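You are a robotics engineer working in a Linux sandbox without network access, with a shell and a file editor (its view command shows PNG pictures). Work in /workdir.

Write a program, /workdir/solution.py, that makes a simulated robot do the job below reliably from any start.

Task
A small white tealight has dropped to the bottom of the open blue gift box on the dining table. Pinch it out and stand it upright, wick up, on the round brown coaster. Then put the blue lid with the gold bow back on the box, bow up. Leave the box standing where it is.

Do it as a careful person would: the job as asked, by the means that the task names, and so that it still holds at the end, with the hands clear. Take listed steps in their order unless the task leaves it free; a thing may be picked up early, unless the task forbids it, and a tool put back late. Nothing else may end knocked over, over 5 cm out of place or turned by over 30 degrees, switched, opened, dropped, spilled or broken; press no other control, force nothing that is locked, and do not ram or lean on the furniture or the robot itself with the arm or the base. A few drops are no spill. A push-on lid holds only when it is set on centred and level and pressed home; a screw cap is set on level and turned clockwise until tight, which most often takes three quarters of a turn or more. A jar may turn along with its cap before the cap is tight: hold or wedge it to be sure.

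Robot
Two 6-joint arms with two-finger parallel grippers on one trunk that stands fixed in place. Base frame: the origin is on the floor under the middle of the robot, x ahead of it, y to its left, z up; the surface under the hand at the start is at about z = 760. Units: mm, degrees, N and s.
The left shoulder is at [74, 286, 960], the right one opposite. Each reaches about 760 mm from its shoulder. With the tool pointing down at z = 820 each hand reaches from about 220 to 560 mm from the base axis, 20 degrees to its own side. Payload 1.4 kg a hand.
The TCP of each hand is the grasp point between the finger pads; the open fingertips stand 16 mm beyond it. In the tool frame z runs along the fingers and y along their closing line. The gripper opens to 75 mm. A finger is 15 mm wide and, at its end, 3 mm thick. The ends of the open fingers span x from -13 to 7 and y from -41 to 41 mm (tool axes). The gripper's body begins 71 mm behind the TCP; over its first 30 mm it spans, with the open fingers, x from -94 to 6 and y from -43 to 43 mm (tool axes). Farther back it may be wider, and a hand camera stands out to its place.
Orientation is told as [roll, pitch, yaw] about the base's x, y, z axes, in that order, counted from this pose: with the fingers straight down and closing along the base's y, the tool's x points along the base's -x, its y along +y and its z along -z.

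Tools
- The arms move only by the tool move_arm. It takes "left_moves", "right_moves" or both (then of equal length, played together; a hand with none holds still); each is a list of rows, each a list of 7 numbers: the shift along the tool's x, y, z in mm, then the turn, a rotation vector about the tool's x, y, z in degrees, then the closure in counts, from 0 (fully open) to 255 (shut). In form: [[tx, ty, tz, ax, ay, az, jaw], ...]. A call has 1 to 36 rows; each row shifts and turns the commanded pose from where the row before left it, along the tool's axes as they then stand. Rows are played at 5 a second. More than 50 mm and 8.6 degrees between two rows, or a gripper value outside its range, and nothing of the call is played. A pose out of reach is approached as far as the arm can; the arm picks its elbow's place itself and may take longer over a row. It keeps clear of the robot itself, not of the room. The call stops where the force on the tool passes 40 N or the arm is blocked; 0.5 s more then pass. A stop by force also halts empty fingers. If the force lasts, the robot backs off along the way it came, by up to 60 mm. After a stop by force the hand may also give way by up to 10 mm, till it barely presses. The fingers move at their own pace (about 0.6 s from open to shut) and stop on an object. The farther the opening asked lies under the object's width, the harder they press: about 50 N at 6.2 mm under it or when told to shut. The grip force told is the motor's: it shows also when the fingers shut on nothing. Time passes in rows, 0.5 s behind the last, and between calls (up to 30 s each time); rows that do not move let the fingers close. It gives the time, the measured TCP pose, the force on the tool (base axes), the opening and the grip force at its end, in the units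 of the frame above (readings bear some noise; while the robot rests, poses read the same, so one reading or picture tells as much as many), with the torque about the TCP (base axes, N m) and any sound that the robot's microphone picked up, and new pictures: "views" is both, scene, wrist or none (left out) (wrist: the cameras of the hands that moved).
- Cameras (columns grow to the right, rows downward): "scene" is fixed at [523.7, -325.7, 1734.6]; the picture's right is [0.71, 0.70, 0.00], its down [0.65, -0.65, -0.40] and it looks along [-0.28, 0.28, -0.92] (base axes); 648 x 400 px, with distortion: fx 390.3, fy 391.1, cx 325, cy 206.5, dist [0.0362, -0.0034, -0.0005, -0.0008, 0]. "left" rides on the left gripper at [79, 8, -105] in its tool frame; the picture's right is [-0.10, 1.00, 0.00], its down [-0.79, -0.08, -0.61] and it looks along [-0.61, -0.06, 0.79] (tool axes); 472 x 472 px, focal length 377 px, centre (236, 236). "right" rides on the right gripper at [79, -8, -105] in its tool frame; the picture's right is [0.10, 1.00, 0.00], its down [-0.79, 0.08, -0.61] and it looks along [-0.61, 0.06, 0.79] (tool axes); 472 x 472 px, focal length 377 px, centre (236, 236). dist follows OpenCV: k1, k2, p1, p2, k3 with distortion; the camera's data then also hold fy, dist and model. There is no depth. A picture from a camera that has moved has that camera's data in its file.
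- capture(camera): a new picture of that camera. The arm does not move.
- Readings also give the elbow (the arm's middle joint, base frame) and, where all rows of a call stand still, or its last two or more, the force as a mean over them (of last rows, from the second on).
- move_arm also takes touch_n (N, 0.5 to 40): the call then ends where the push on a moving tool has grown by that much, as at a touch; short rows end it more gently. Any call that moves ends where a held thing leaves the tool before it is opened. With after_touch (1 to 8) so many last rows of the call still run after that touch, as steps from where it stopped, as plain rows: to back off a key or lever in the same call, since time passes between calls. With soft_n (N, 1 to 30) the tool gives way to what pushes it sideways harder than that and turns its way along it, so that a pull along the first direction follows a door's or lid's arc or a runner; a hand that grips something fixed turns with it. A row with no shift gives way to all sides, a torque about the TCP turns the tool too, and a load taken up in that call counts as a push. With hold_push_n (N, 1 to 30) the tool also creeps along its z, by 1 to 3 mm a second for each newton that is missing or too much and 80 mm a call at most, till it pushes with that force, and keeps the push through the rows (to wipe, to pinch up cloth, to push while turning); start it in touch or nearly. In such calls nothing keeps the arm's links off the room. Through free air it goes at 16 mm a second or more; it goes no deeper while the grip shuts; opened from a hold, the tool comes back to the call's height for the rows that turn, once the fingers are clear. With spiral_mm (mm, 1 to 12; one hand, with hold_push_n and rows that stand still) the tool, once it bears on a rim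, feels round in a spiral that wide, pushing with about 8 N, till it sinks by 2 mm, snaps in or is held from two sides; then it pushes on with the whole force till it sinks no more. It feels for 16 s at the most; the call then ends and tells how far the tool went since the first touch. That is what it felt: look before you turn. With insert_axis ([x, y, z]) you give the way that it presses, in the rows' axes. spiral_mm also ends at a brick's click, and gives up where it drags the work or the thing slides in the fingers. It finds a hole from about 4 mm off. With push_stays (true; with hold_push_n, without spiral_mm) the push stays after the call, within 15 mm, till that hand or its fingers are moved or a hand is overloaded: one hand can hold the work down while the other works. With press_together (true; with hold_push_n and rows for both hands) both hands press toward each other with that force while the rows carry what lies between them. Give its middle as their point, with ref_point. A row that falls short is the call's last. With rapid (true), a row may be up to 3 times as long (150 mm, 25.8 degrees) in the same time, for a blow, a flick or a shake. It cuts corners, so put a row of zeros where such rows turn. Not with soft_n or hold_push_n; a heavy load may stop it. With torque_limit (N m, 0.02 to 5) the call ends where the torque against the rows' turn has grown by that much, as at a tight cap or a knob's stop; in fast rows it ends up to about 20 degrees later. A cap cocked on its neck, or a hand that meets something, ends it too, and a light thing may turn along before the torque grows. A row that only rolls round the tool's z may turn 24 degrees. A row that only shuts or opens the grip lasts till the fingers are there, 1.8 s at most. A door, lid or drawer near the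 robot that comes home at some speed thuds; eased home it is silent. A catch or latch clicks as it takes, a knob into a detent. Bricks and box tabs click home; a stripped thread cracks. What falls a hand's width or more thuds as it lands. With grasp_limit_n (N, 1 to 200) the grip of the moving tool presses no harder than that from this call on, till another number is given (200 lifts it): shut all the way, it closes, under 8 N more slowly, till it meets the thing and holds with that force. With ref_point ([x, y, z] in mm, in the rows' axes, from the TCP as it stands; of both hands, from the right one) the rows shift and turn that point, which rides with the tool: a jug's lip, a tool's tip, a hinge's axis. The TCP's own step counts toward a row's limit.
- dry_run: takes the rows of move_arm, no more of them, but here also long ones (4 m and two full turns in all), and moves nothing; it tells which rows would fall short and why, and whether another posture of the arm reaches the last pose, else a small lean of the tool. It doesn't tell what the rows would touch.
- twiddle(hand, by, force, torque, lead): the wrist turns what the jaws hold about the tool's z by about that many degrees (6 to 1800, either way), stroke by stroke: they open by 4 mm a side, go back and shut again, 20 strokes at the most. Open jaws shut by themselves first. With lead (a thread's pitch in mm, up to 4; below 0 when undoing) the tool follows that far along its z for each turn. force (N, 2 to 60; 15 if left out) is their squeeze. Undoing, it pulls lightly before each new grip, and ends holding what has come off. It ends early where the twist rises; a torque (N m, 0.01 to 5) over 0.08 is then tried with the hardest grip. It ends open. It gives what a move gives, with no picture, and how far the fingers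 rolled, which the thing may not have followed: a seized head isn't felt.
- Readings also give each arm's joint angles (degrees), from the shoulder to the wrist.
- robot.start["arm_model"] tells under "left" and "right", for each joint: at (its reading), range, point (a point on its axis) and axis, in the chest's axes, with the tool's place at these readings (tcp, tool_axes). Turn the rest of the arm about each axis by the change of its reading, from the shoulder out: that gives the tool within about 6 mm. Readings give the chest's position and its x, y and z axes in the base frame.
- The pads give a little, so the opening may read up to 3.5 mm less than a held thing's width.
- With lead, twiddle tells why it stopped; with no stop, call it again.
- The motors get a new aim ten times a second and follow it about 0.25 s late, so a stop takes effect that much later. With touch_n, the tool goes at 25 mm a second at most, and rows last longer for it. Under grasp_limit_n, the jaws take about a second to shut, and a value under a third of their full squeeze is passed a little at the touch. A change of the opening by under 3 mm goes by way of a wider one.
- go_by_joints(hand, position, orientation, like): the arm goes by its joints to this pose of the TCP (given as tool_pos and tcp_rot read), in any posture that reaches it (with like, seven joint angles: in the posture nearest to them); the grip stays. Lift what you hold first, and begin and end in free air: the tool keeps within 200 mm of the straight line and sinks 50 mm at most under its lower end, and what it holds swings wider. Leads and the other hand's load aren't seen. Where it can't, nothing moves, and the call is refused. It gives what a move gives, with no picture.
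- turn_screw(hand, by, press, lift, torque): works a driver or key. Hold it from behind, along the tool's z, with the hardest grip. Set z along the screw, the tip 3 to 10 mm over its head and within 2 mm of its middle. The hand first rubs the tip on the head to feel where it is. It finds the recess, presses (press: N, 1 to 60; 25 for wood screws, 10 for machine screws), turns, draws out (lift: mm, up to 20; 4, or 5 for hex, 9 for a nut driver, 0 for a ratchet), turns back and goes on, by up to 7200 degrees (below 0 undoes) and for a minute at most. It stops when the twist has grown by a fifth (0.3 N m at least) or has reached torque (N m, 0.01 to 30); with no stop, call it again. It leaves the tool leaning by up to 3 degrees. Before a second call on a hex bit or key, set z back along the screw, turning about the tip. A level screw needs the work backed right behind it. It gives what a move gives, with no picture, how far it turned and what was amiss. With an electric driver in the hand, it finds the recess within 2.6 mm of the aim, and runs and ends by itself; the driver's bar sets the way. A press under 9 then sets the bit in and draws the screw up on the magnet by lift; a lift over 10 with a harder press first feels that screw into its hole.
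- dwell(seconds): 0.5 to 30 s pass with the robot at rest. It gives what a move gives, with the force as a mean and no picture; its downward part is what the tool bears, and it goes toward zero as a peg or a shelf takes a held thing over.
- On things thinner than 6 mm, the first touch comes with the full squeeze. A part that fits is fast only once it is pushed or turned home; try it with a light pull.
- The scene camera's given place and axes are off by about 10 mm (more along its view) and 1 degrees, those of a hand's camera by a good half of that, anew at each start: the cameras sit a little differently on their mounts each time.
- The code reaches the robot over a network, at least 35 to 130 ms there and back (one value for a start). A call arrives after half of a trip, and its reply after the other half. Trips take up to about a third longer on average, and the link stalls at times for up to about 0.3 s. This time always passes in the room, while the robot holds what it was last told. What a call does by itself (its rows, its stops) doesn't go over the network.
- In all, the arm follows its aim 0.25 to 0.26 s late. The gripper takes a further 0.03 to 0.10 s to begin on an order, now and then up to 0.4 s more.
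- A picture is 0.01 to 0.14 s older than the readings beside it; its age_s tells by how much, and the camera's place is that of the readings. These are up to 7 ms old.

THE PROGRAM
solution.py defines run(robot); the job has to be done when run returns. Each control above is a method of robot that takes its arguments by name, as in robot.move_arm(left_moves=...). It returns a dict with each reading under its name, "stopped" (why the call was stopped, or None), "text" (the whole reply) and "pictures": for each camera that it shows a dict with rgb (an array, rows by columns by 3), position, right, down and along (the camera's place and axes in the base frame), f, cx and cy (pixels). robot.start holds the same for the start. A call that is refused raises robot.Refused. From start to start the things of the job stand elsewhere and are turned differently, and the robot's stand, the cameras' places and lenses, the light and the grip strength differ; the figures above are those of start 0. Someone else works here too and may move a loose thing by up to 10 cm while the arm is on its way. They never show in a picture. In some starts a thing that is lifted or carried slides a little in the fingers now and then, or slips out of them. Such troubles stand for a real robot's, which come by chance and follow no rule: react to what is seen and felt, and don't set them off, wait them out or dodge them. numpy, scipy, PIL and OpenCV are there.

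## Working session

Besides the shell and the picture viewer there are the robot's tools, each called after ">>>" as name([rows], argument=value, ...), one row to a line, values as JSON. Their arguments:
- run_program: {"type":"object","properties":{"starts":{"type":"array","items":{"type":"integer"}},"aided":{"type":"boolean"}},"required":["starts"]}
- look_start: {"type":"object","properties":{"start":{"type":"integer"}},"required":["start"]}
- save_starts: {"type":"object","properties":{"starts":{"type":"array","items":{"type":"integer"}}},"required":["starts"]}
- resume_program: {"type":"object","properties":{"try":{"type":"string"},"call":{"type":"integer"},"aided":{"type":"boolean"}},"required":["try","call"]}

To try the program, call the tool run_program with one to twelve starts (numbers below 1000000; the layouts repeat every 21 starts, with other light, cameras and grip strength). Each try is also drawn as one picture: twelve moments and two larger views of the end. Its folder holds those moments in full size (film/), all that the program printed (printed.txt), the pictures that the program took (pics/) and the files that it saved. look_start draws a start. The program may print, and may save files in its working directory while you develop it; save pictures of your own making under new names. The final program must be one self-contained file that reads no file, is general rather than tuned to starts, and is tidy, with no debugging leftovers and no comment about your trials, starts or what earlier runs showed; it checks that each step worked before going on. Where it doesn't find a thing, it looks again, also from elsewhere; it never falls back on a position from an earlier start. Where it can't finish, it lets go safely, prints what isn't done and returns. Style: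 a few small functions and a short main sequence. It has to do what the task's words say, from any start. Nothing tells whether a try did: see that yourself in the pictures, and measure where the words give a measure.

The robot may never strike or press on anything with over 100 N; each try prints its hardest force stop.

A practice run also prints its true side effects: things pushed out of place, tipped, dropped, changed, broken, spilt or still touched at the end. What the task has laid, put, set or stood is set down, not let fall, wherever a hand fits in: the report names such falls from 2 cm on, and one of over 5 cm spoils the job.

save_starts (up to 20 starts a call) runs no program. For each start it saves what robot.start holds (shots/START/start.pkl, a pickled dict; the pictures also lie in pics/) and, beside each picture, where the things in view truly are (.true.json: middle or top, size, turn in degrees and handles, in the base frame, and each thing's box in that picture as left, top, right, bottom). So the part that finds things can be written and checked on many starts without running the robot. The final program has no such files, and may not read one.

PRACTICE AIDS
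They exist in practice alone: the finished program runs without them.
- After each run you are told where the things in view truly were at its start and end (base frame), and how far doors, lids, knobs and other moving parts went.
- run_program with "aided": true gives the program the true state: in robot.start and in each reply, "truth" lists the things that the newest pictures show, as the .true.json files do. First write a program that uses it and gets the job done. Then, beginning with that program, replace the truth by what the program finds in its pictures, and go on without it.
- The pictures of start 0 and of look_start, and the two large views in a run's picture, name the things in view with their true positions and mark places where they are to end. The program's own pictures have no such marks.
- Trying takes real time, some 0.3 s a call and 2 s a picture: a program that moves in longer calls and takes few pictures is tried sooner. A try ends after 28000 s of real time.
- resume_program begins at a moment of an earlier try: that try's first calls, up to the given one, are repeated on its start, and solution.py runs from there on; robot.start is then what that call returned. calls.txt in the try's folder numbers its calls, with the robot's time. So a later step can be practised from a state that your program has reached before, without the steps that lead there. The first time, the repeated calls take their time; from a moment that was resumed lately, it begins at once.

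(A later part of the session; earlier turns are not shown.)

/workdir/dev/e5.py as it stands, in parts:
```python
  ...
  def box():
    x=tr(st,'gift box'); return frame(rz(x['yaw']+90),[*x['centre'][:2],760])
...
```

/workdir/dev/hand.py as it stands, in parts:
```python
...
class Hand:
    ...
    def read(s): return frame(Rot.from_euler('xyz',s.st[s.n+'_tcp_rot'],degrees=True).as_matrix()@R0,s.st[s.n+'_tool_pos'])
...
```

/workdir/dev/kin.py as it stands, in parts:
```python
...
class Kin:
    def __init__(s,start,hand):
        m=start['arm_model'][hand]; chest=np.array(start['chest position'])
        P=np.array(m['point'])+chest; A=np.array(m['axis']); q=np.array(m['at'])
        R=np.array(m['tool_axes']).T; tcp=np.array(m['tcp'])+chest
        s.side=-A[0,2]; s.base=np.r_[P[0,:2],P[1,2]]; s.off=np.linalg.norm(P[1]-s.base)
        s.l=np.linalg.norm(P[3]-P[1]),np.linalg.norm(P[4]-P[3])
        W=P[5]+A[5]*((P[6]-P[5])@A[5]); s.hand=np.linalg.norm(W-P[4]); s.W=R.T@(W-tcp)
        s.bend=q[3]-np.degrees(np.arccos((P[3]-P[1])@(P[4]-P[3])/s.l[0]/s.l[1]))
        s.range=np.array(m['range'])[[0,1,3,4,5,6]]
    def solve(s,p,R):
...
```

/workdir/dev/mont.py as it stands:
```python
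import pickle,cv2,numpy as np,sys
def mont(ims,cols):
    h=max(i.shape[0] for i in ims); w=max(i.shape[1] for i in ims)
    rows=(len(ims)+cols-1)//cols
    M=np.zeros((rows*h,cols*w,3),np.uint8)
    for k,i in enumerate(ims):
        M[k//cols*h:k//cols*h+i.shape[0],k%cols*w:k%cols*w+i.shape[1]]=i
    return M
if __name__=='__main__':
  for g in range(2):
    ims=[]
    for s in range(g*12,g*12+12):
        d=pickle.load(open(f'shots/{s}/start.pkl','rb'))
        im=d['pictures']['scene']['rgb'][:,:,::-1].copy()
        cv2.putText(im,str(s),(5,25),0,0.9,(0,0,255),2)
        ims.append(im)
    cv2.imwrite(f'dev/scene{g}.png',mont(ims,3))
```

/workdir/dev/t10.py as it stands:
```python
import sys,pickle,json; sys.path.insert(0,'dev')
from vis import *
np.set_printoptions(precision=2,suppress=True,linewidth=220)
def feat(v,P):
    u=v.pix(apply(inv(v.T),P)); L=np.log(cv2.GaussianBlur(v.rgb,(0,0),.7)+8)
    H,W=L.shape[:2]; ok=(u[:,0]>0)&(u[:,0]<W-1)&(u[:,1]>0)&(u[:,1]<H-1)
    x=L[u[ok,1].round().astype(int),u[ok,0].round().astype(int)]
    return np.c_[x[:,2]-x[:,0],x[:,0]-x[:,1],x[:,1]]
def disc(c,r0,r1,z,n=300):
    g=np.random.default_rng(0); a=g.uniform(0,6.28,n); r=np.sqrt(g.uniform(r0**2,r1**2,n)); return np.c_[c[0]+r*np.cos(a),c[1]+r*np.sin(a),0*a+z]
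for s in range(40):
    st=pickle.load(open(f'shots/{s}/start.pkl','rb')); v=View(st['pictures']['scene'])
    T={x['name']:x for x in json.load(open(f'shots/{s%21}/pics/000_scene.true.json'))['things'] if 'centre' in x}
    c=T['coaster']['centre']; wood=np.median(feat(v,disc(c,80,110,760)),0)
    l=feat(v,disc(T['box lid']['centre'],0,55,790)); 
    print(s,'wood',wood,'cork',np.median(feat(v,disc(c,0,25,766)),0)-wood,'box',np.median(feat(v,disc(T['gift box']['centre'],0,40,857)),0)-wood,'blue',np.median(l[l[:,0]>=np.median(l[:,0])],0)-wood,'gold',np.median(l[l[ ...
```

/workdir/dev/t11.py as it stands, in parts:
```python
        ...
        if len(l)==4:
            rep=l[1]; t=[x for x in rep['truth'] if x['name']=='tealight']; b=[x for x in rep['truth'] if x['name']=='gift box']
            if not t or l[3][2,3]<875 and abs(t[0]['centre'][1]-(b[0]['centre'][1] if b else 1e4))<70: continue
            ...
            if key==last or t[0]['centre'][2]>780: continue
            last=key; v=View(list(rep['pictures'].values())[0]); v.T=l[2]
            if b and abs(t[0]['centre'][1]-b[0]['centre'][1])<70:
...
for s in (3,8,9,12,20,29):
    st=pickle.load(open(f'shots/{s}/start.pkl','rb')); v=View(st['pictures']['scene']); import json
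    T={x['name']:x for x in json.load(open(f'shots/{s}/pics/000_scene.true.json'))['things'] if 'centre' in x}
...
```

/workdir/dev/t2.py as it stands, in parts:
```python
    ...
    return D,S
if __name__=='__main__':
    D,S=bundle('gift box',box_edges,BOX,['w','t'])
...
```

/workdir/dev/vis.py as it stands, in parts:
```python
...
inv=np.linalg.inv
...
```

View /workdir/dev/w.png

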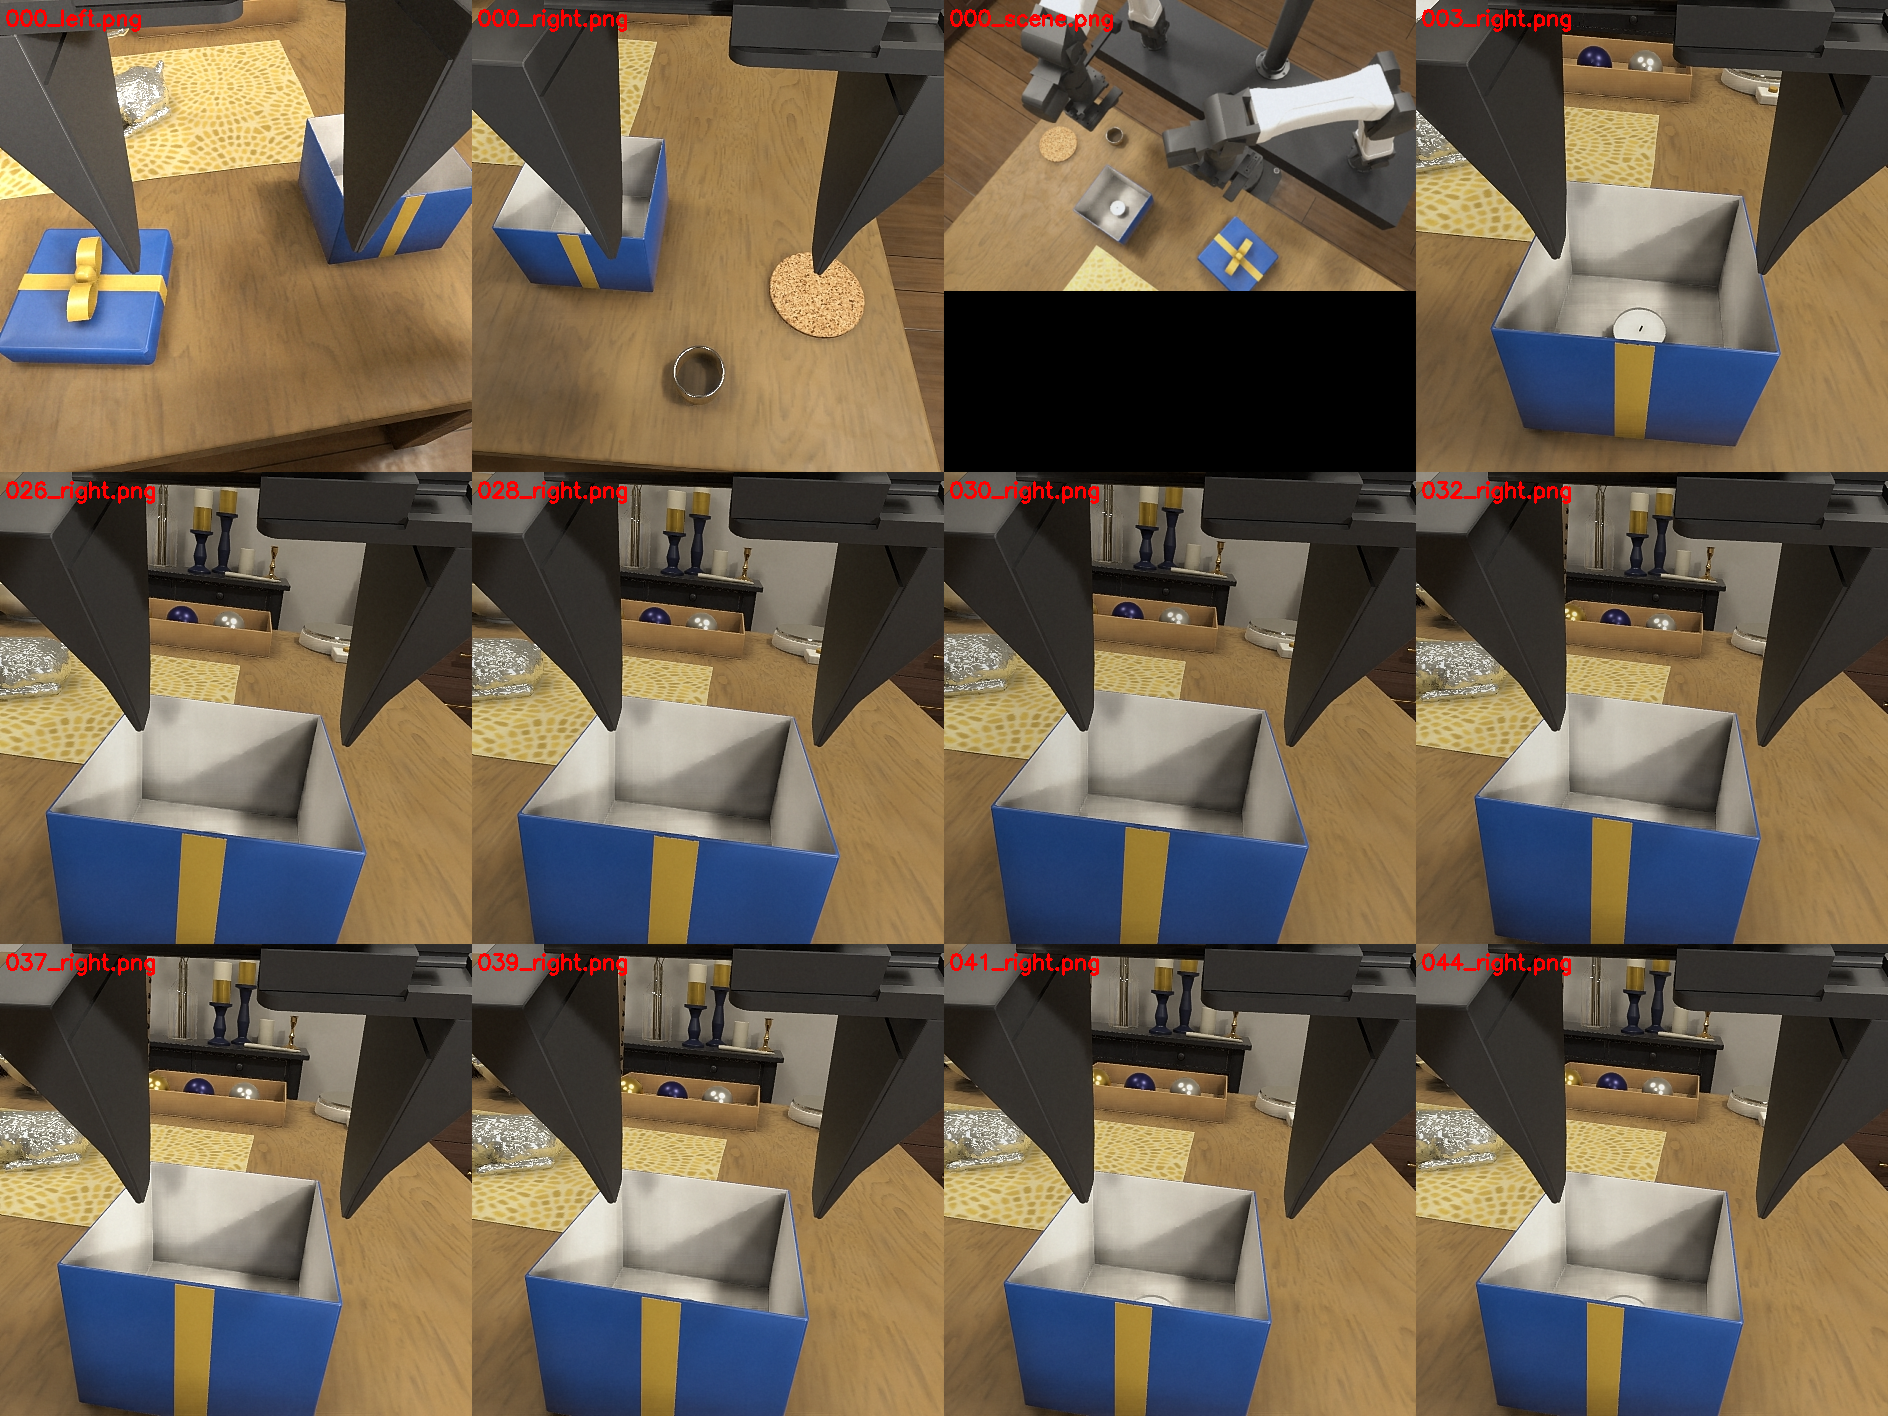

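```bash
mkdir -p /workdir/src; cd /workdir; cat > src/a_geo.py <<'EOF'
"""Lift the tealight out of the gift box, stand it on the coaster and put the lid on the box.

Poses are 4x4 matrices in the base frame; lengths are in mm and angles in degrees.
"""
from itertools import product

import cv2
import numpy as np
from numpy.lib.stride_tricks import sliding_window_view
from numpy.linalg import inv, norm
from scipy.ndimage import map_coordinates
from scipy.spatial.transform import Rotation

TABLE = 760.0
BOX_HALF, BOX_HEIGHT, BOX_FLOOR = 64.5, 97.0, 4.0
LID_HALF, LID_SKIRT, LID_SEAT, RIBBON_HALF = 69.2, 29.7, 70.5, 9.2
LIGHT_RADIUS, LIGHT_HEIGHT = 19.0, 17.0
COASTER_RADIUS, COASTER_HEIGHT = 50.0, 6.0
X, Y, Z = np.eye(3)
DOWN = np.diag([-1.0, 1.0, -1.0])


# ---------------------------------------------------------------- geometry

def frame(position=(0, 0, 0), rotation=np.eye(3)):
    pose = np.eye(4)
    pose[:3, :3], pose[:3, 3] = rotation, position
    return pose


def twist(vector):
    """The pose for a shift (three numbers) and a rotation vector (three more)."""
    return frame(vector[:3], Rotation.from_rotvec(np.array(vector[3:], float), degrees=True).as_matrix())


def untwist(pose):
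    return np.r_[pose[:3, 3], Rotation.from_matrix(pose[:3, :3]).as_rotvec(degrees=True)]


def up(height):
    return frame(height * Z)


def spin(angle):
    return twist([0, 0, 0, 0, 0, angle])


def apply(pose, points):
    return np.asarray(points, float) @ pose[..., :3, :3].swapaxes(-1, -2) + (
        pose[:3, 3] if pose.ndim == 2 else pose[:, None, :3, 3])


def heading(pose):
    return np.degrees(np.arctan2(-pose[0, 1], pose[1, 1]))


def standing(pose):
    """The nearest pose that stands level on the table."""
    return frame([*pose[:2, 3], TABLE]) @ spin(heading(pose))


def aim(position, yaw, tilt, lean=0):
    """A hand pose: fingers down, tilted forward by `tilt` and sideways by `lean`, heading `yaw`."""
    return frame(position, Rotation.from_euler('ZXY', [yaw, lean, -tilt], degrees=True).as_matrix() @ DOWN)


def line(*corners, count=8):
    return np.vstack([np.linspace(a, b, count) for a, b in zip(corners, corners[1:])])


def hand_outline(opening):
    """Points on the outer edges of the +y half of the hand, in the tool frame: finger, then body."""
    h = opening / 2
    finger = np.vstack([
        line((6, h + 3, 16), (6, h + 8, -10), (6, h + 14, -26), (6, h + 26, -52), (6, h + 26, -68)),
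        line((-7, h + 3, 16), (-26, h + 7, -5), (-60, h + 18, -42), (-94, h + 26, -54), (-94, h + 26, -68)),
        line((6, h + 26, -52), (-94, h + 26, -54), count=14)])
    body = line((-94, 43, -101), (-94, 43, -71), (6, 43, -71), (6, 43, -85), (-20, 25, -90), (-20, 25, -150))
    return finger, body

EOF
cat > src/b_vis.py <<'EOF'

# ---------------------------------------------------------------- pictures

class View:
    """A picture with its camera's pose. Pixels that show the camera's own hand are NaN."""

    def __init__(self, picture):
        axes = np.array([picture[key] for key in ('right', 'down', 'along')]).T
        self.pose = frame(picture['position'], Rotation.from_matrix(axes).as_matrix())
        self.focal = np.array([picture['f'], picture.get('fy', picture['f'])])
        self.centre = np.array([picture['cx'], picture['cy']]) - 0.5
        self.distortion = picture.get('dist') or [0] * 5
        self.rgb = picture['rgb'].astype(np.float32)

    def pixels(self, points):
        local = apply(inv(self.pose), points)
        x, y = np.moveaxis(local[..., :2] / np.maximum(local[..., 2:], 1), -1, 0)
        k1, k2, p1, p2, k3 = self.distortion
        r = np.minimum(x * x + y * y, 3)
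        gain = 1 + r * (k1 + r * (k2 + r * k3))
        return self.centre + self.focal * np.stack([x * gain + 2 * p1 * x * y + p2 * (r + 2 * x * x),
                                                    y * gain + 2 * p2 * x * y + p1 * (r + 2 * y * y)], -1)

    def hide(self, points):
        """Blank out the convex body with these corners."""
        hull = cv2.convexHull(self.pixels(points).round().astype(np.int32))
        mask = cv2.fillConvexPoly(np.zeros(self.rgb.shape[:2], np.uint8), hull, 1)
        self.rgb[cv2.dilate(mask, np.ones((7, 7))) > 0] = np.nan

    def blueness(self):
        return self.rgb[..., 2] - self.rgb[..., 0]

    def brightness(self, channel):
        return np.log(self.rgb[..., channel] + 8)

    def hue(self):
        """0 for wood, gold and cork, about 0.45 for white and 1.2 for blue, whatever the colour cast."""
        hue = cv2.blur(self.brightness(2) - self.brightness(0), (3, 3))
        return hue - np.nanpercentile(hue, 20)


def sample(image, pixels):
    return map_coordinates(image, [pixels[..., 1], pixels[..., 0]], order=1, cval=np.nan)


def scan(view, image, middle, span, step, pattern):
    """Slide a level pattern of points over a grid round `middle`; give the grid and what each point sees."""
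    shifts = np.round(pattern[..., :2] / step).astype(int)
    pad = abs(shifts).max()
    nx, ny = (np.ones(2) * span / step).astype(int) + pad
    grid = middle + step * np.moveaxis(np.mgrid[-nx:nx + 1, -ny:ny + 1, :1][..., 0], 0, -1)
    inner = grid[pad:-pad, pad:-pad]
    windows = sliding_window_view(sample(image, view.pixels(grid)), inner.shape[:2])
    return inner.reshape(-1, 3), windows[shifts[..., 0] + pad, shifts[..., 1] + pad].reshape(*shifts.shape[:-1], -1)


# ---------------------------------------------------------------- box and lid

def edge(start, end, outward, radius=0, count=14, trim=0.04):
    """Rows of point, direction, side of less contrast and rounding along a straight edge."""
    run = np.subtract(end, start)
    points = start + np.linspace(trim, 1 - trim, count)[:, None] * run
    return np.c_[points, np.tile(np.r_[run / norm(run), outward, radius], (count, 1))]


SIDES = [(X, Y), (Y, -X), (-X, -Y), (-Y, X)]


def box_edges(eye):
    """The box's edges that show from `eye`, in its own frame."""
    w, top, edges = BOX_HALF, BOX_HEIGHT * Z, []
    for out, along in SIDES:
        if eye @ out > w:
            edges.append(edge(w * (out - along), w * (out + along), -Z))
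            edges.append(edge((w - 0.5) * (out - along) + top, (w - 0.5) * (out + along) + top, Z - out))
        else:
            edges.append(edge(w * (out - along) + top, w * (out + along) + top, out + Z * (eye @ out < w - 150)))
        if (eye @ out > w) != (eye @ along > w):
            edges.append(edge(w * (out + along), w * (out + along) + top, out + along, count=10))
    return np.vstack(edges)


def covered_box_edges(eye):
    edges = box_edges(eye)
    return edges[edges[:, 2] < LID_SEAT]


def lid_edges(eye):
    """The lid's edges that show from `eye`. Its ribbon runs along its y, the bow's loops along its x."""
    w, top, rounding, corner, edges = LID_HALF, LID_SKIRT * Z, 2.5, 5.9, []
    for out, along in SIDES:
        near, ribbon = eye @ out > w, out[1] != 0
        for way in (along, -along):
            a, b = way * (w - 6), way * (RIBBON_HALF + 3) * ribbon
            rim = w * out if near else (w - rounding) * out + top - rounding * Z
            edges.append(edge(rim + a, rim + b, out - Z if near else out + Z, rounding * (not near), count=7))
            hem = RIBBON_HALF * way
            if ribbon:
                edges.append(edge(hem + (w - 3) * out + top + Z / 2, hem + 25 * out + top + Z / 2, -way, count=5))
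            if ribbon and near:
                foot = hem + (w + 0.5) * out
                edges.append(edge(foot, foot + top - 3 * Z, -way, count=3, trim=0.15))
        if near != (eye @ along > w):
            foot = (w - corner) * (out + along)
            edges.append(edge(foot, foot + top - 3 * Z, out + along, corner, count=4, trim=0.15))
    return np.vstack(edges)


def edge_offsets(image, pixels, normals, reach):
    """How far along each normal the image falls off most steeply; NaN where it does not; what is in sight."""
    steps = np.arange(-reach - 1.5, reach + 1.6, 0.5)
    across = np.arange(-2, 3)[:, None] * (normals[:, ::-1] * [1, -1])[:, None, None]
    profile = sample(image, pixels[:, None, None] + steps[:, None, None] * normals[:, None, None] + across).mean(2)
    fall = (profile[:, :-4] + profile[:, 1:-3] - profile[:, 3:-1] - profile[:, 4:]) / 3
    before, here, after, steps = fall[:, :-2], fall[:, 1:-1], fall[:, 2:], steps[3:-3]
    peaks = np.where((here >= before) & (here > after) & (here > 10), here * np.exp(-0.5 * (steps / reach) ** 2), 0)
    best = np.arange(len(pixels)), peaks.argmax(1)
    offsets = steps[best[1]] + 0.25 * ((before - after) / np.minimum(before - 2 * here + after, -1e-6))[best]
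    return np.where(peaks[best] > 0, offsets, np.nan), np.isfinite(here[:, len(steps) // 2])


def fit(view, pose, model, image=None, spread=(30, 5), reaches=(20, 14, 8, 5, 3, 2, 2)):
    """Move `pose` till the model's edges lie on the picture's. Gives the share of edges met, and the pose."""
    image = view.blueness() if image is None else image
    first, prior = pose, np.repeat(spread, 3) ** -2.0
    for reach in reaches:
        eye = (inv(pose) @ view.pose)[:3, 3]
        points, along, outward, radius = np.split(model(eye), [3, 6, 9], 1)
        aside = np.cross(along, points - eye)
        aside *= np.sign((aside * outward).sum(1, keepdims=True)) / norm(aside, axis=1, keepdims=True)
        points = points + radius * aside
        pixels, ahead, beside = view.pixels(apply(pose, [points, points + along, points + aside]))
        normals = (ahead - pixels)[:, ::-1] * [1, -1]
        normals *= np.sign((normals * (beside - pixels)).sum(1, keepdims=True))
        normals /= norm(normals, axis=1, keepdims=True) + 1e-9
        offsets, in_sight = edge_offsets(image, pixels, normals, reach)

        def shifts(candidate):
            return ((view.pixels(apply(candidate, points)) - pixels) * normals).sum(1)

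        slopes = np.stack([shifts(pose @ twist(0.01 * unit)) / 0.01 for unit in np.eye(6)], 1)
        scale = max(reach / 4, 0.4)
        for _ in range(4):
            misses = np.nan_to_num(shifts(pose) - offsets, nan=1e3)
            weighted = slopes.T / (scale + misses ** 2 / scale) ** 2
            pull = weighted @ misses + prior * untwist(inv(first) @ pose)
            pose = pose @ twist(-np.linalg.solve(weighted @ slopes + np.diag(prior), pull))
    return np.sum(abs(misses) < 1) / max(in_sight.sum(), 0.7 * len(misses)), pose


def track(view, pose, model, slack=10):
    """Fit a model that is within about `slack` of `pose`."""
    fits = [fit(view, frame(slack * way) @ pose, model) for way in (0 * X, X, -X, Y, -Y)]
    return max(fits, key=lambda result: result[0])


def find_square(view, colour, middle, span, half, height, model):
    """The pose of the box or lid whose top shows as a square of `colour`, or None."""
    inside = np.array([[x, y, 0] for x, y in product([-0.82, -0.55, -0.3, 0.3, 0.55, 0.82], repeat=2)])
    outside = np.array([1.18 * out + t * along for out, along in SIDES for t in np.linspace(-1, 1, 9)])
    best, spots = [], None
    for yaw in range(0, 90, 9):
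        pattern = apply(spin(yaw), half * np.array([inside, outside]))
        spots, seen = scan(view, colour, [*middle[:2], TABLE + height], span, 5, pattern)
        score = np.subtract(*np.nan_to_num(seen, nan=0.3).mean(1))
        best.append((score.max(), yaw, *spots[score.argmax(), :2]))
    score, yaw, x, y = max(best)
    if score < 0.35:
        return None
    share, pose = max((track(view, frame([x, y, TABLE]) @ spin(yaw + turn), model, 7)
                       for turn in ((0, 90) if model is lid_edges else (0,))), key=lambda result: result[0])
    return score, share, pose


def find_box(view, middle, span):
    pale = np.clip(2 - abs(view.hue() - 0.52) / 0.17, 0, 1)
    return find_square(view, pale, middle, span, BOX_HALF, BOX_HEIGHT, box_edges)


def find_lid(view, middle, span):
    blue = np.clip((view.hue() - 0.7) / 0.25, 0, 1)
    return find_square(view, blue, middle, span, LID_HALF, LID_SKIRT, lid_edges)

EOF
cat > dev/v1.py <<'EOF'
import sys,pickle,json,time
exec(open('src/a_geo.py').read()+open('src/b_vis.py').read())
np.set_printoptions(precision=1,suppress=True,linewidth=200)
def truth(s): return {x['name']:x for x in json.load(open(f'shots/{s%21}/pics/000_scene.true.json'))['things'] if 'centre' in x}
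def rep(r,t,per):
    if r is None: return 'None'.ljust(60)
    sc,sh,P=r; e=untwist(inv(frame([*t['centre'][:2],760])@spin(heading(P)))@P); 
    return ('%.2f %.2f d %s yaw %.1f tilt %.1f'%(sc,sh,P[:3,3]-[*t['centre'][:2],760],(heading(P)-t['yaw']+per/2)%per-per/2,norm(e[3:5]))).ljust(60)
if __name__=='__main__':
  for s in range(40):
    st=pickle.load(open(f'shots/{s}/start.pkl','rb')); v=View(st['pictures']['scene']); T=truth(s); t=time.time()
    print(s,rep(find_box(v,[480,0],[260,600]),T['gift box'],90),rep(find_lid(v,[480,0],[260,600]),T['box lid'],180),'%.1f'%(time.time()-t))
EOF
python dev/v1.py
```

```text
Traceback (most recent call last):
  File "/workdir/dev/v1.py", line 11, in <module>
    st=pickle.load(open(f'shots/{s}/start.pkl','rb')); v=View(st['pictures']['scene']); T=truth(s); t=time.time()
                                                         ~~~~^^^^^^^^^^^^^^^^^^^^^^^^^
  File "<string>", line 92, in __init__
ValueError: The truth value of an array with more than one element is ambiguous. Use a.any() or a.all()
```

```bash
cd /workdir; sed -i "s/self.distortion = picture.get('dist') or \[0\] \* 5/self.distortion = picture.get('dist', np.zeros(5))/" src/b_vis.py; python -c "
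import pickle
for s in range(40):
  st=pickle.load(open(f'shots/{s}/start.pkl','rb'))
  print(s,[(k,p['rgb'].shape[:2],p.get('dist','-') if k!='scene' else '',p.get('model','')) for k,p in st['pictures'].items()]) if s<6 else 0
print(st.keys()); print(st['pictures']['left'].keys())
"; python dev/v1.py
```

```text
0 [('scene', (400, 648), '', 'radial'), ('right', (472, 472), '-', ''), ('left', (472, 472), '-', '')]
1 [('scene', (400, 648), '', 'radial'), ('right', (472, 472), '-', ''), ('left', (472, 472), '-', '')]
2 [('scene', (400, 648), '', 'radial'), ('right', (472, 472), '-', ''), ('left', (472, 472), '-', '')]
3 [('scene', (400, 648), '', 'radial'), ('right', (472, 472), '-', ''), ('left', (472, 472), '-', '')]
4 [('scene', (400, 648), '', 'radial'), ('right', (472, 472), '-', ''), ('left', (472, 472), '-', '')]
5 [('scene', (400, 648), '', 'radial'), ('right', (472, 472), '-', ''), ('left', (472, 472), '-', '')]
dict_keys(['stopped', 'text', 'clock', 'left_tool_pos', 'left_tcp_rot', 'left_force', 'left_ft_torque', 'left_grip_width', 'left_gripper_force', 'left_joint angles', 'left_elbow', 'right_tool_pos', 'right_tcp_rot', 'right_force', 'right_ft_torque', 'right_grip_width', 'right_gripper_force', 'right_joint angles', 'right_elbow', 'chest position', 'chest axes', 'pictures', 'arm_model'])
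dict_keys(['position', 'right', 'down', 'along', 'f', 'cx', 'cy', 'age_s', 'rgb'])
0 0.83 0.89 d [-15.3 -14.6  20.1] yaw 0.5 tilt 2.6             0.81 0.79 d [-16.7 -16.4   5.4] yaw 0.3 tilt 0.7             0.5
1 0.98 0.87 d [-49.1  25.1  -9.1] yaw 0.1 tilt 4.4             0.94 1.00 d [-43.3  23.5  -5.3] yaw -0.1 tilt 0.6            0.5
2 0.94 0.90 d [-17.  -10.4  22.3] yaw 0.4 tilt 3.7             1.00 0.98 d [-18.2  -8.4   6.9] yaw -0.6 tilt 5.2            0.5
3 1.00 0.88 d [27.4 -0.4 37.1] yaw -1.1 tilt 1.4               0.97 1.00 d [33.   2.3  5.3] yaw -0.6 tilt 1.3               0.4
4 0.94 0.92 d [-13.5   3.4  10. ] yaw -0.1 tilt 0.7            1.00 1.00 d [-11.7  -0.2   1.6] yaw 0.3 tilt 2.3             0.5
5 1.00 1.00 d [-8.9  1.9 26.4] yaw 0.5 tilt 0.3                0.59 0.60 d [-13.5   0.6  -7.9] yaw 0.1 tilt 0.5             0.4
6 1.00 0.91 d [-9.1  8.8 12.4] yaw -0.6 tilt 1.7               0.97 0.99 d [ -5.1  15.1 -10.6] yaw -1.4 tilt 1.7            0.5
7 0.97 0.87 d [-19.3  -6.5  -2.8] yaw -0.1 tilt 3.7            0.85 0.79 d [-16.9  -5.1  -5.4] yaw 0.1 tilt 1.5             0.5
8 0.99 0.93 d [-2.8  7.  17.2] yaw -0.2 tilt 0.5               0.96 1.00 d [-1.6  6.2  9.9] yaw 0.0 tilt 1.9                0.5
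9 0.77 0.74 d [ 0.5 24.9 12.7] yaw 0.1 tilt 0.3                1.00 0.97 d [ 1.1 21.3  6.9] yaw 0.3 tilt 2.1                0.5
10 1.00 0.93 d [ 9.5  0.7 -0.1] yaw 0.2 tilt 0.9                0.95 1.00 d [ 9.5  2.7 -6.4] yaw 0.5 tilt 1.7                0.5
11 0.98 0.88 d [12.4 -1.1 -4.6] yaw 0.6 tilt 2.3                1.00 1.00 d [  9.5  -4.  -15.7] yaw 0.6 tilt 1.4             0.5
12 1.00 1.00 d [ 0.1 33.1 25.5] yaw 0.6 tilt 1.5                1.00 0.97 d [-2.4 33.1 -1.4] yaw 0.5 tilt 2.1                0.4
13 1.00 0.81 d [  0.3 -14.3   0.2] yaw -0.2 tilt 2.1            1.00 1.00 d [  0.3 -18.3 -12. ] yaw -0.0 tilt 0.3            0.5
14 1.00 0.78 d [-3.4  5.5 54.7] yaw -0.4 tilt 1.6               1.00 0.99 d [-4.8  6.6 20.5] yaw 0.3 tilt 4.1                0.4
15 1.00 0.84 d [-4.  -4.4 32.5] yaw 0.3 tilt 1.3                1.00 1.00 d [-8.8 -2.9  4.5] yaw 0.8 tilt 3.1                0.4
16 0.99 0.96 d [ -3.2 -10.4  -3.6] yaw -0.7 tilt 1.9            1.00 0.93 d [ -0.8 -11.  -15.8] yaw -0.6 tilt 1.1            0.5
17 0.94 0.93 d [ -8.8 -13.8   6. ] yaw -0.1 tilt 1.5            1.00 1.00 d [ -7.6 -15.8  -5. ] yaw 0.2 tilt 1.1             0.5
18 1.00 0.86 d [ 5.6  0.5 11.5] yaw -0.1 tilt 1.0               1.00 0.99 d [ 4.2 -3.2 -3.3] yaw -0.0 tilt 2.9               0.4
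19 0.98 0.93 d [-13.  -26.4  -8.3] yaw 0.3 tilt 2.9             1.00 1.00 d [-14.7 -27.5 -15.4] yaw 0.8 tilt 2.4             0.4
20 0.99 0.88 d [19.5 -0.5 11.8] yaw 0.3 tilt 1.7                1.00 1.00 d [20.  -2.7  7.1] yaw -0.0 tilt 1.0               0.5
21 0.99 0.79 d [  9.  -11.3  10.1] yaw 0.4 tilt 1.2             0.70 0.69 d [ 12.7 -14.4   2.7] yaw -0.3 tilt 1.2            0.4
22 1.00 0.88 d [13.4  2.   4.2] yaw 0.4 tilt 1.2                1.00 1.00 d [12.1  1.7 -1.5] yaw 0.8 tilt 0.5                0.4
23 1.00 0.84 d [-3.8  1.  25. ] yaw 0.5 tilt 1.1                1.00 1.00 d [-5.4 -2.3  7.6] yaw 0.8 tilt 1.4                0.4
24 0.96 0.88 d [13.8  2.5 15. ] yaw -0.4 tilt 2.1               1.00 1.00 d [15.5  1.4  5.8] yaw 0.4 tilt 0.5                0.4
25 0.96 0.91 d [-11.9  30.3  -7.7] yaw 1.4 tilt 1.4             1.00 0.99 d [-13.1  25.9 -12.1] yaw 1.6 tilt 3.6             0.4
26 1.00 1.00 d [20.4  2.4 32.4] yaw -0.3 tilt 1.7               0.59 0.59 d [18.3  4.9 -2.5] yaw -0.6 tilt 1.8               0.4
27 0.97 0.96 d [10.8 -9.8  8.6] yaw -0.4 tilt 1.6               1.00 1.00 d [ 13.5 -12.8  -4.8] yaw -0.6 tilt 1.6            0.4
28 1.00 0.90 d [-37.8  -4.9   7.4] yaw -0.1 tilt 1.0            0.97 0.97 d [-37.   -4.2   3.2] yaw 0.2 tilt 3.5             0.4
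29 1.00 0.98 d [17.6 -1.3 21.1] yaw 0.1 tilt 0.9                0.97 0.99 d [18.  -2.4  9.3] yaw 0.2 tilt 1.5                0.4
30 1.00 0.84 d [-0.8  7.1 -0.3] yaw 0.5 tilt 0.3                0.75 0.58 d [  0.1   6.3 -24.1] yaw 0.8 tilt 1.1             0.4
31 1.00 0.93 d [13.8 -5.5 22.3] yaw -0.2 tilt 0.1               0.99 0.90 d [15.9 -3.7  5.6] yaw 0.3 tilt 1.2                0.4
32 0.86 0.66 d [-11.2  18.3  19. ] yaw -0.2 tilt 1.4            1.00 0.99 d [-11.6  20.7   4.4] yaw 0.7 tilt 0.7             0.4
33 0.78 0.72 d [ 1.6 -1.4 -6.1] yaw -0.3 tilt 1.7               1.00 1.00 d [  1.7  -1.7 -11.2] yaw -0.2 tilt 0.9            0.4
34 0.99 0.82 d [  2.8 -15.9  10. ] yaw 0.1 tilt 0.3             0.71 0.54 d [  2.3 -17.2  -5. ] yaw 0.1 tilt 1.7             0.4
35 1.00 0.84 d [  8.9 -12.9  22.9] yaw 0.1 tilt 0.8             1.00 0.99 d [  6.2 -14.3  -8.2] yaw 0.5 tilt 2.4             0.4
36 1.00 0.91 d [-12.8   0.2  -1.2] yaw 0.5 tilt 2.2             0.90 1.00 d [-11.    5.6 -14.8] yaw 0.1 tilt 1.2             0.4
37 0.99 0.79 d [ 6.7 -0.8 15.9] yaw 0.1 tilt 1.2                1.00 1.00 d [ 8.7  0.5 -1. ] yaw -0.3 tilt 1.3               0.4
38 0.90 0.64 d [-6.9 -8.4 22.6] yaw -0.7 tilt 1.1               1.00 0.99 d [-3.9 -5.5 -3.6] yaw -0.2 tilt 1.1               0.4
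39 0.96 0.88 d [ 11.2 -28.3  30.5] yaw -0.1 tilt 2.3            1.00 0.99 d [ 11.6 -30.4  12.9] yaw -0.0 tilt 2.8            0.4
```

```bash
cd /workdir; cat > src/c_disc.py <<'EOF'

# ---------------------------------------------------------------- coaster and tealight

def circle(radius, count=24):
    angles = np.linspace(0, 2 * np.pi, count, endpoint=False)
    return radius * np.c_[np.cos(angles), np.sin(angles), 0 * angles]


def find_disc(view, image, middle, span, step, radii, contrast):
    """The place where the image is most evenly brighter at the first two radii than at the last two."""
    spots, seen = scan(view, image, middle, span, step, np.array([circle(radius) for radius in radii]))
    falls = np.minimum(seen[0], seen[1]) - np.minimum(seen[2], seen[3])
    scores = np.nan_to_num(np.clip(falls / contrast, -1, 1)).mean(0)
    return scores.max(), spots[scores >= scores.max() - 0.02].mean(0)


def find_coaster(view, middle, span):
    """The middle of the coaster's top, or None."""
    cork = view.brightness(1) - 2 * np.clip(abs(cv2.blur(view.hue(), (3, 3))) - 0.2, 0, 0.3)
    size = view.focal[0] / norm(view.pose[:3, 3] - [*middle[:2], TABLE])
    cork = cv2.GaussianBlur(cork, (0, 0), 2 * size)
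    return find_disc(view, cork, [*middle[:2], TABLE + COASTER_HEIGHT], span, 3, (28, 42, 57, 57), 0.1)


def find_light(view, middle, span):
    wax = cv2.GaussianBlur(view.brightness(2), (0, 0), 0.7)
    return find_disc(view, wax, middle, span, 1, (10, 15, 19.5, 22), 0.15)

EOF
cat > dev/v2.py <<'EOF'
import sys; sys.path.insert(0,'dev')
from v1 import *
exec(open('src/c_disc.py').read())
def masked(v,st,h):
    T=frame(st[h+'_tool_pos'],Rotation.from_euler('xyz',st[h+'_tcp_rot'],degrees=True).as_matrix()@DOWN)
    f,b=hand_outline(st[h+'_grip_width']); inner=f*[1,0,1]+[0,st[h+'_grip_width']/2,0]
    for g in (1,-1): v.hide(apply(T,np.vstack([f,inner])*[1,g,1]))
    return v
if __name__=='__main__':
  for s in range(40):
    st=pickle.load(open(f'shots/{s}/start.pkl','rb')); v=View(st['pictures']['scene']); T=truth(s); t=time.time()
    B=find_box(v,[480,0],[260,600])[2]
    sc,p=find_coaster(v,[480,0],[260,600]); off=B[:3,3]-[*T['gift box']['centre'][:2],760]
    v2=View(st['pictures']['scene']); s2,p2=find_coaster(v2,[480,T['coaster']['centre'][1]+400],[260,300])
    s3,p3=find_light(v,apply(B,[0,0,21]),46)
    v=masked(View(st['pictures']['right']),st,'right'); s4,p4=find_coaster(v,T['coaster']['centre'],130)
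    print(s,st['pictures']['scene'].get('model'),'coaster %.2f'%sc,(p-T['coaster']['centre']-off)[:2],'false %.2f'%s2,'| light %.2f'%s3,apply(inv(B),p3)[:2],'| wrist %.2f'%s4,(p4-T['coaster']['centre'])[:2],v.pixels(np.array(T['coaster']['centre'])).round(),'%.1f'%(time.time()-t))
EOF
python dev/v2.py
```

```text
0 radial coaster 1.00 [ 2.3 -0.4] false 0.78 | light 1.00 [ 1.7 -3.7] | wrist 0.50 [-10.5  -7.5] [52. 49.] 0.2
1 radial coaster 1.00 [7.1 1.9] false 0.69 | light 0.99 [ 6.1 -1.7] | wrist 0.62 [-19.5  -6. ] [171. 270.] 0.2
2 radial coaster 1.00 [-1.4 -5. ] false 0.79 | light 1.00 [4.  4.6] | wrist 1.00 [ 9.8 -7.2] [249. 257.] 0.2
3 radial coaster 1.00 [-5.6 -1. ] false 0.82 | light 1.00 [-0.4  0.1] | wrist 0.16 [-125.6  -15. ] [ 93. 282.] 0.2
4 radial coaster 1.00 [ 0.2 -2.5] false 0.92 | light 1.00 [-1.6  2. ] | wrist 0.42 [96. 72.] [ 95. 283.] 0.2
5 radial coaster 0.99 [ 1.9 -4.9] false 0.73 | light 1.00 [-0.  -0.9] | wrist 1.00 [-8.2 -0.8] [ 89. 127.] 0.2
6 radial coaster 1.00 [-4.1  0.9] false 0.87 | light 1.00 [-1.  -3.4] | wrist 0.45 [ 31.5 114. ] [141. 277.] 0.2
7 radial coaster 1.00 [2.  5.9] false 0.79 | light 1.00 [0.4 3.7] | wrist 0.71 [-12. -11.] [145. 184.] 0.2
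8 radial coaster 1.00 [-1.8 -0.8] false 0.80 | light 1.00 [0.5 1.9] | wrist 0.67 [12. 18.] [110. 165.] 0.2
9 radial coaster 1.00 [29.9 47.3] false 0.98 | light 1.00 [-0.6  1.6] | wrist 0.59 [-5.  7.] [172.  44.] 0.2
10 radial coaster 1.00 [2.7 5.4] false 0.74 | light 1.00 [2.8 3.5] | wrist 0.07 [  6.  -95.1] [612. 251.] 0.2
11 radial coaster 1.00 [-0.2  5.5] false 0.96 | light 1.00 [0.2 1.2] | wrist 0.59 [-127.5   75. ] [ 93. 222.] 0.2
12 radial coaster 1.00 [2.5 7.7] false 0.75 | light 1.00 [1.6 0.3] | wrist 0.25 [115.5 129. ] [ 99. 299.] 0.2
13 radial coaster 0.75 [ -7.8 -71.7] false 0.72 | light 1.00 [ 2.9 -1.9] | wrist 0.29 [   7.5 -129. ] [636.  57.] 0.2
14 radial coaster 1.00 [-5.7 -5.2] false 0.74 | light 0.96 [3.9 0.6] | wrist 0.46 [-11. -20.] [ 97. 217.] 0.2
15 radial coaster 1.00 [-1.4 -0. ] false 0.65 | light 1.00 [-0.4  1.3] | wrist 0.29 [-129. -123.] [493. 232.] 0.2
16 radial coaster 1.00 [2.2 4.9] false 0.82 | light 1.00 [2.  1.6] | wrist 0.71 [-22.   1.] [173. 265.] 0.2
17 radial coaster 1.00 [ 1.2 -1.6] false 0.83 | light 1.00 [-2.   2.1] | wrist 0.42 [-57.3 102.3] [122. 277.] 0.2
18 radial coaster 0.98 [-3.1 -4. ] false 0.89 | light 1.00 [-1.   1.5] | wrist 1.00 [22. 22.] [178. 276.] 0.2
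19 radial coaster 1.00 [-1.   8.4] false 0.92 | light 1.00 [-0.8  3. ] | wrist 0.54 [31.5 -3. ] [154. 287.] 0.2
20 radial coaster 1.00 [ 3.1 -2.3] false 0.75 | light 1.00 [-2. -0.] | wrist 0.12 [ -82.8 -105.7] [560. 294.] 0.2
21 radial coaster 0.94 [289.  696.8] false 0.94 | light 1.00 [-3.1 -1.3] | wrist 0.68 [ -7.5 -15. ] [81. 70.] 0.2
22 radial coaster 1.00 [4.6 4. ] false 0.79 | light 1.00 [0.2 1.9] | wrist 0.47 [28.8 52.8] [156. 261.] 0.2
23 radial coaster 1.00 [ 1.8 -2.4] false 0.74 | light 1.00 [0.8 0.1] | wrist 1.00 [-13.7  -8.1] [257. 260.] 0.2
24 radial coaster 1.00 [ 3.2 -6. ] false 0.86 | light 1.00 [0.8 1.8] | wrist 0.16 [-124.5  -18.8] [ 96. 284.] 0.2
25 radial coaster 1.00 [-4.1  6.2] false 0.82 | light 1.00 [-3.4  1.7] | wrist 0.58 [ 39. -30.] [185. 272.] 0.2
26 radial coaster 1.00 [-4.   2.2] false 0.80 | light 1.00 [-0.7 -0.5] | wrist 0.99 [-9. -6.] [ 73. 120.] 0.2
27 radial coaster 1.00 [-2.3 -3.7] false 0.96 | light 1.00 [-1.1  1.3] | wrist 0.44 [ 24.  115.5] [127. 267.] 0.2
28 radial coaster 0.98 [-0.2  3.9] false 0.86 | light 1.00 [1.6 2.4] | wrist 0.35 [-58.5 -99. ] [520. 152.] 0.2
29 radial coaster 0.92 [-0.6  0.3] false 0.84 | light 0.83 [0.1 0.8] | wrist 0.88 [-5. 22.] [107. 136.] 0.2
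30 radial coaster 0.87 [-97.2  14.4] false 0.74 | light 1.00 [0.3 0.1] | wrist 0.99 [-12. -15.] [ 92. 100.] 0.2
31 radial coaster 1.00 [-1.5  1.1] false 0.72 | light 1.00 [ 1.9 -1.7] | wrist 0.07 [ 47.7 -91.5] [615. 250.] 0.2
32 radial coaster 1.00 [3.8 2. ] false 0.73 | light 1.00 [-3.1  1.4] | wrist 0.54 [-129.   81.] [ 84. 216.] 0.2
33 radial coaster 1.00 [-5.2  7.8] false 0.93 | light 1.00 [-2.7  1.9] | wrist 0.25 [-102.   106.5] [104. 296.] 0.2
34 radial coaster 0.84 [255.2 489.4] false 0.84 | light 1.00 [-2.3 -0.2] | wrist 0.21 [   9.  -121.8] [644.  57.] 0.2
35 radial coaster 1.00 [0.5 0.3] false 0.71 | light 1.00 [ 0.6 -0.4] | wrist 0.37 [31.8 90.6] [122. 229.] 0.2
36 radial coaster 1.00 [-0.2  1.8] false 0.88 | light 1.00 [-0.5 -2.7] | wrist 0.27 [-129. -126.] [479. 231.] 0.2
37 radial coaster 1.00 [1.3 4.3] false 0.84 | light 1.00 [-0.4  2.3] | wrist 0.71 [-15.   6.] [168. 263.] 0.2
38 radial coaster 1.00 [1.5 2.7] false 0.82 | light 1.00 [-0.7  0. ] | wrist 0.40 [-64.8 120. ] [ 99. 263.] 0.2
39 radial coaster 0.97 [  0.8 -11.7] false 0.88 | light 1.00 [-0.4  2.3] | wrist 0.53 [93. 81.] [147. 296.] 0.2
```

```bash
cd /workdir; python dev/t10.py | cut -c1-75 | column -c 200; cat > dev/v3.py <<'EOF'
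import sys; sys.path.insert(0,'dev')
from v2 import *
from mont import mont
def rect(v,c,r=90,k=1):
    g=np.arange(-r,r,1/k); A,B=np.meshgrid(-g,-g,indexing='ij'); u=v.pixels(np.stack([A+c[0],B+c[1],0*A+c[2]],-1)).astype(np.float32)
    return cv2.remap(np.nan_to_num(v.rgb[...,::-1]).astype(np.uint8),u[...,0],u[...,1],cv2.INTER_CUBIC)
if __name__=='__main__':
  ims=[]
  for s in range(40):
    st=pickle.load(open(f'shots/{s}/start.pkl','rb')); v=View(st['pictures']['scene']); T=truth(s)
    B=find_box(v,[480,0],[260,600])[2]; off=(B[:3,3]-[*T['gift box']['centre'][:2],760])*[1,1,0]
    s2,p2=find_coaster(v,[480,T['coaster']['centre'][1]+400],[260,300])
    ims+=[rect(v,T['coaster']['centre']+off),rect(v,p2)]; cv2.putText(ims[-2],str(s),(5,20),0,.6,(0,0,255),2)
  cv2.imwrite('dev/w.png',mont(ims,10))
EOF
python dev/v3.py
```

```text
bash: column: command not found
```

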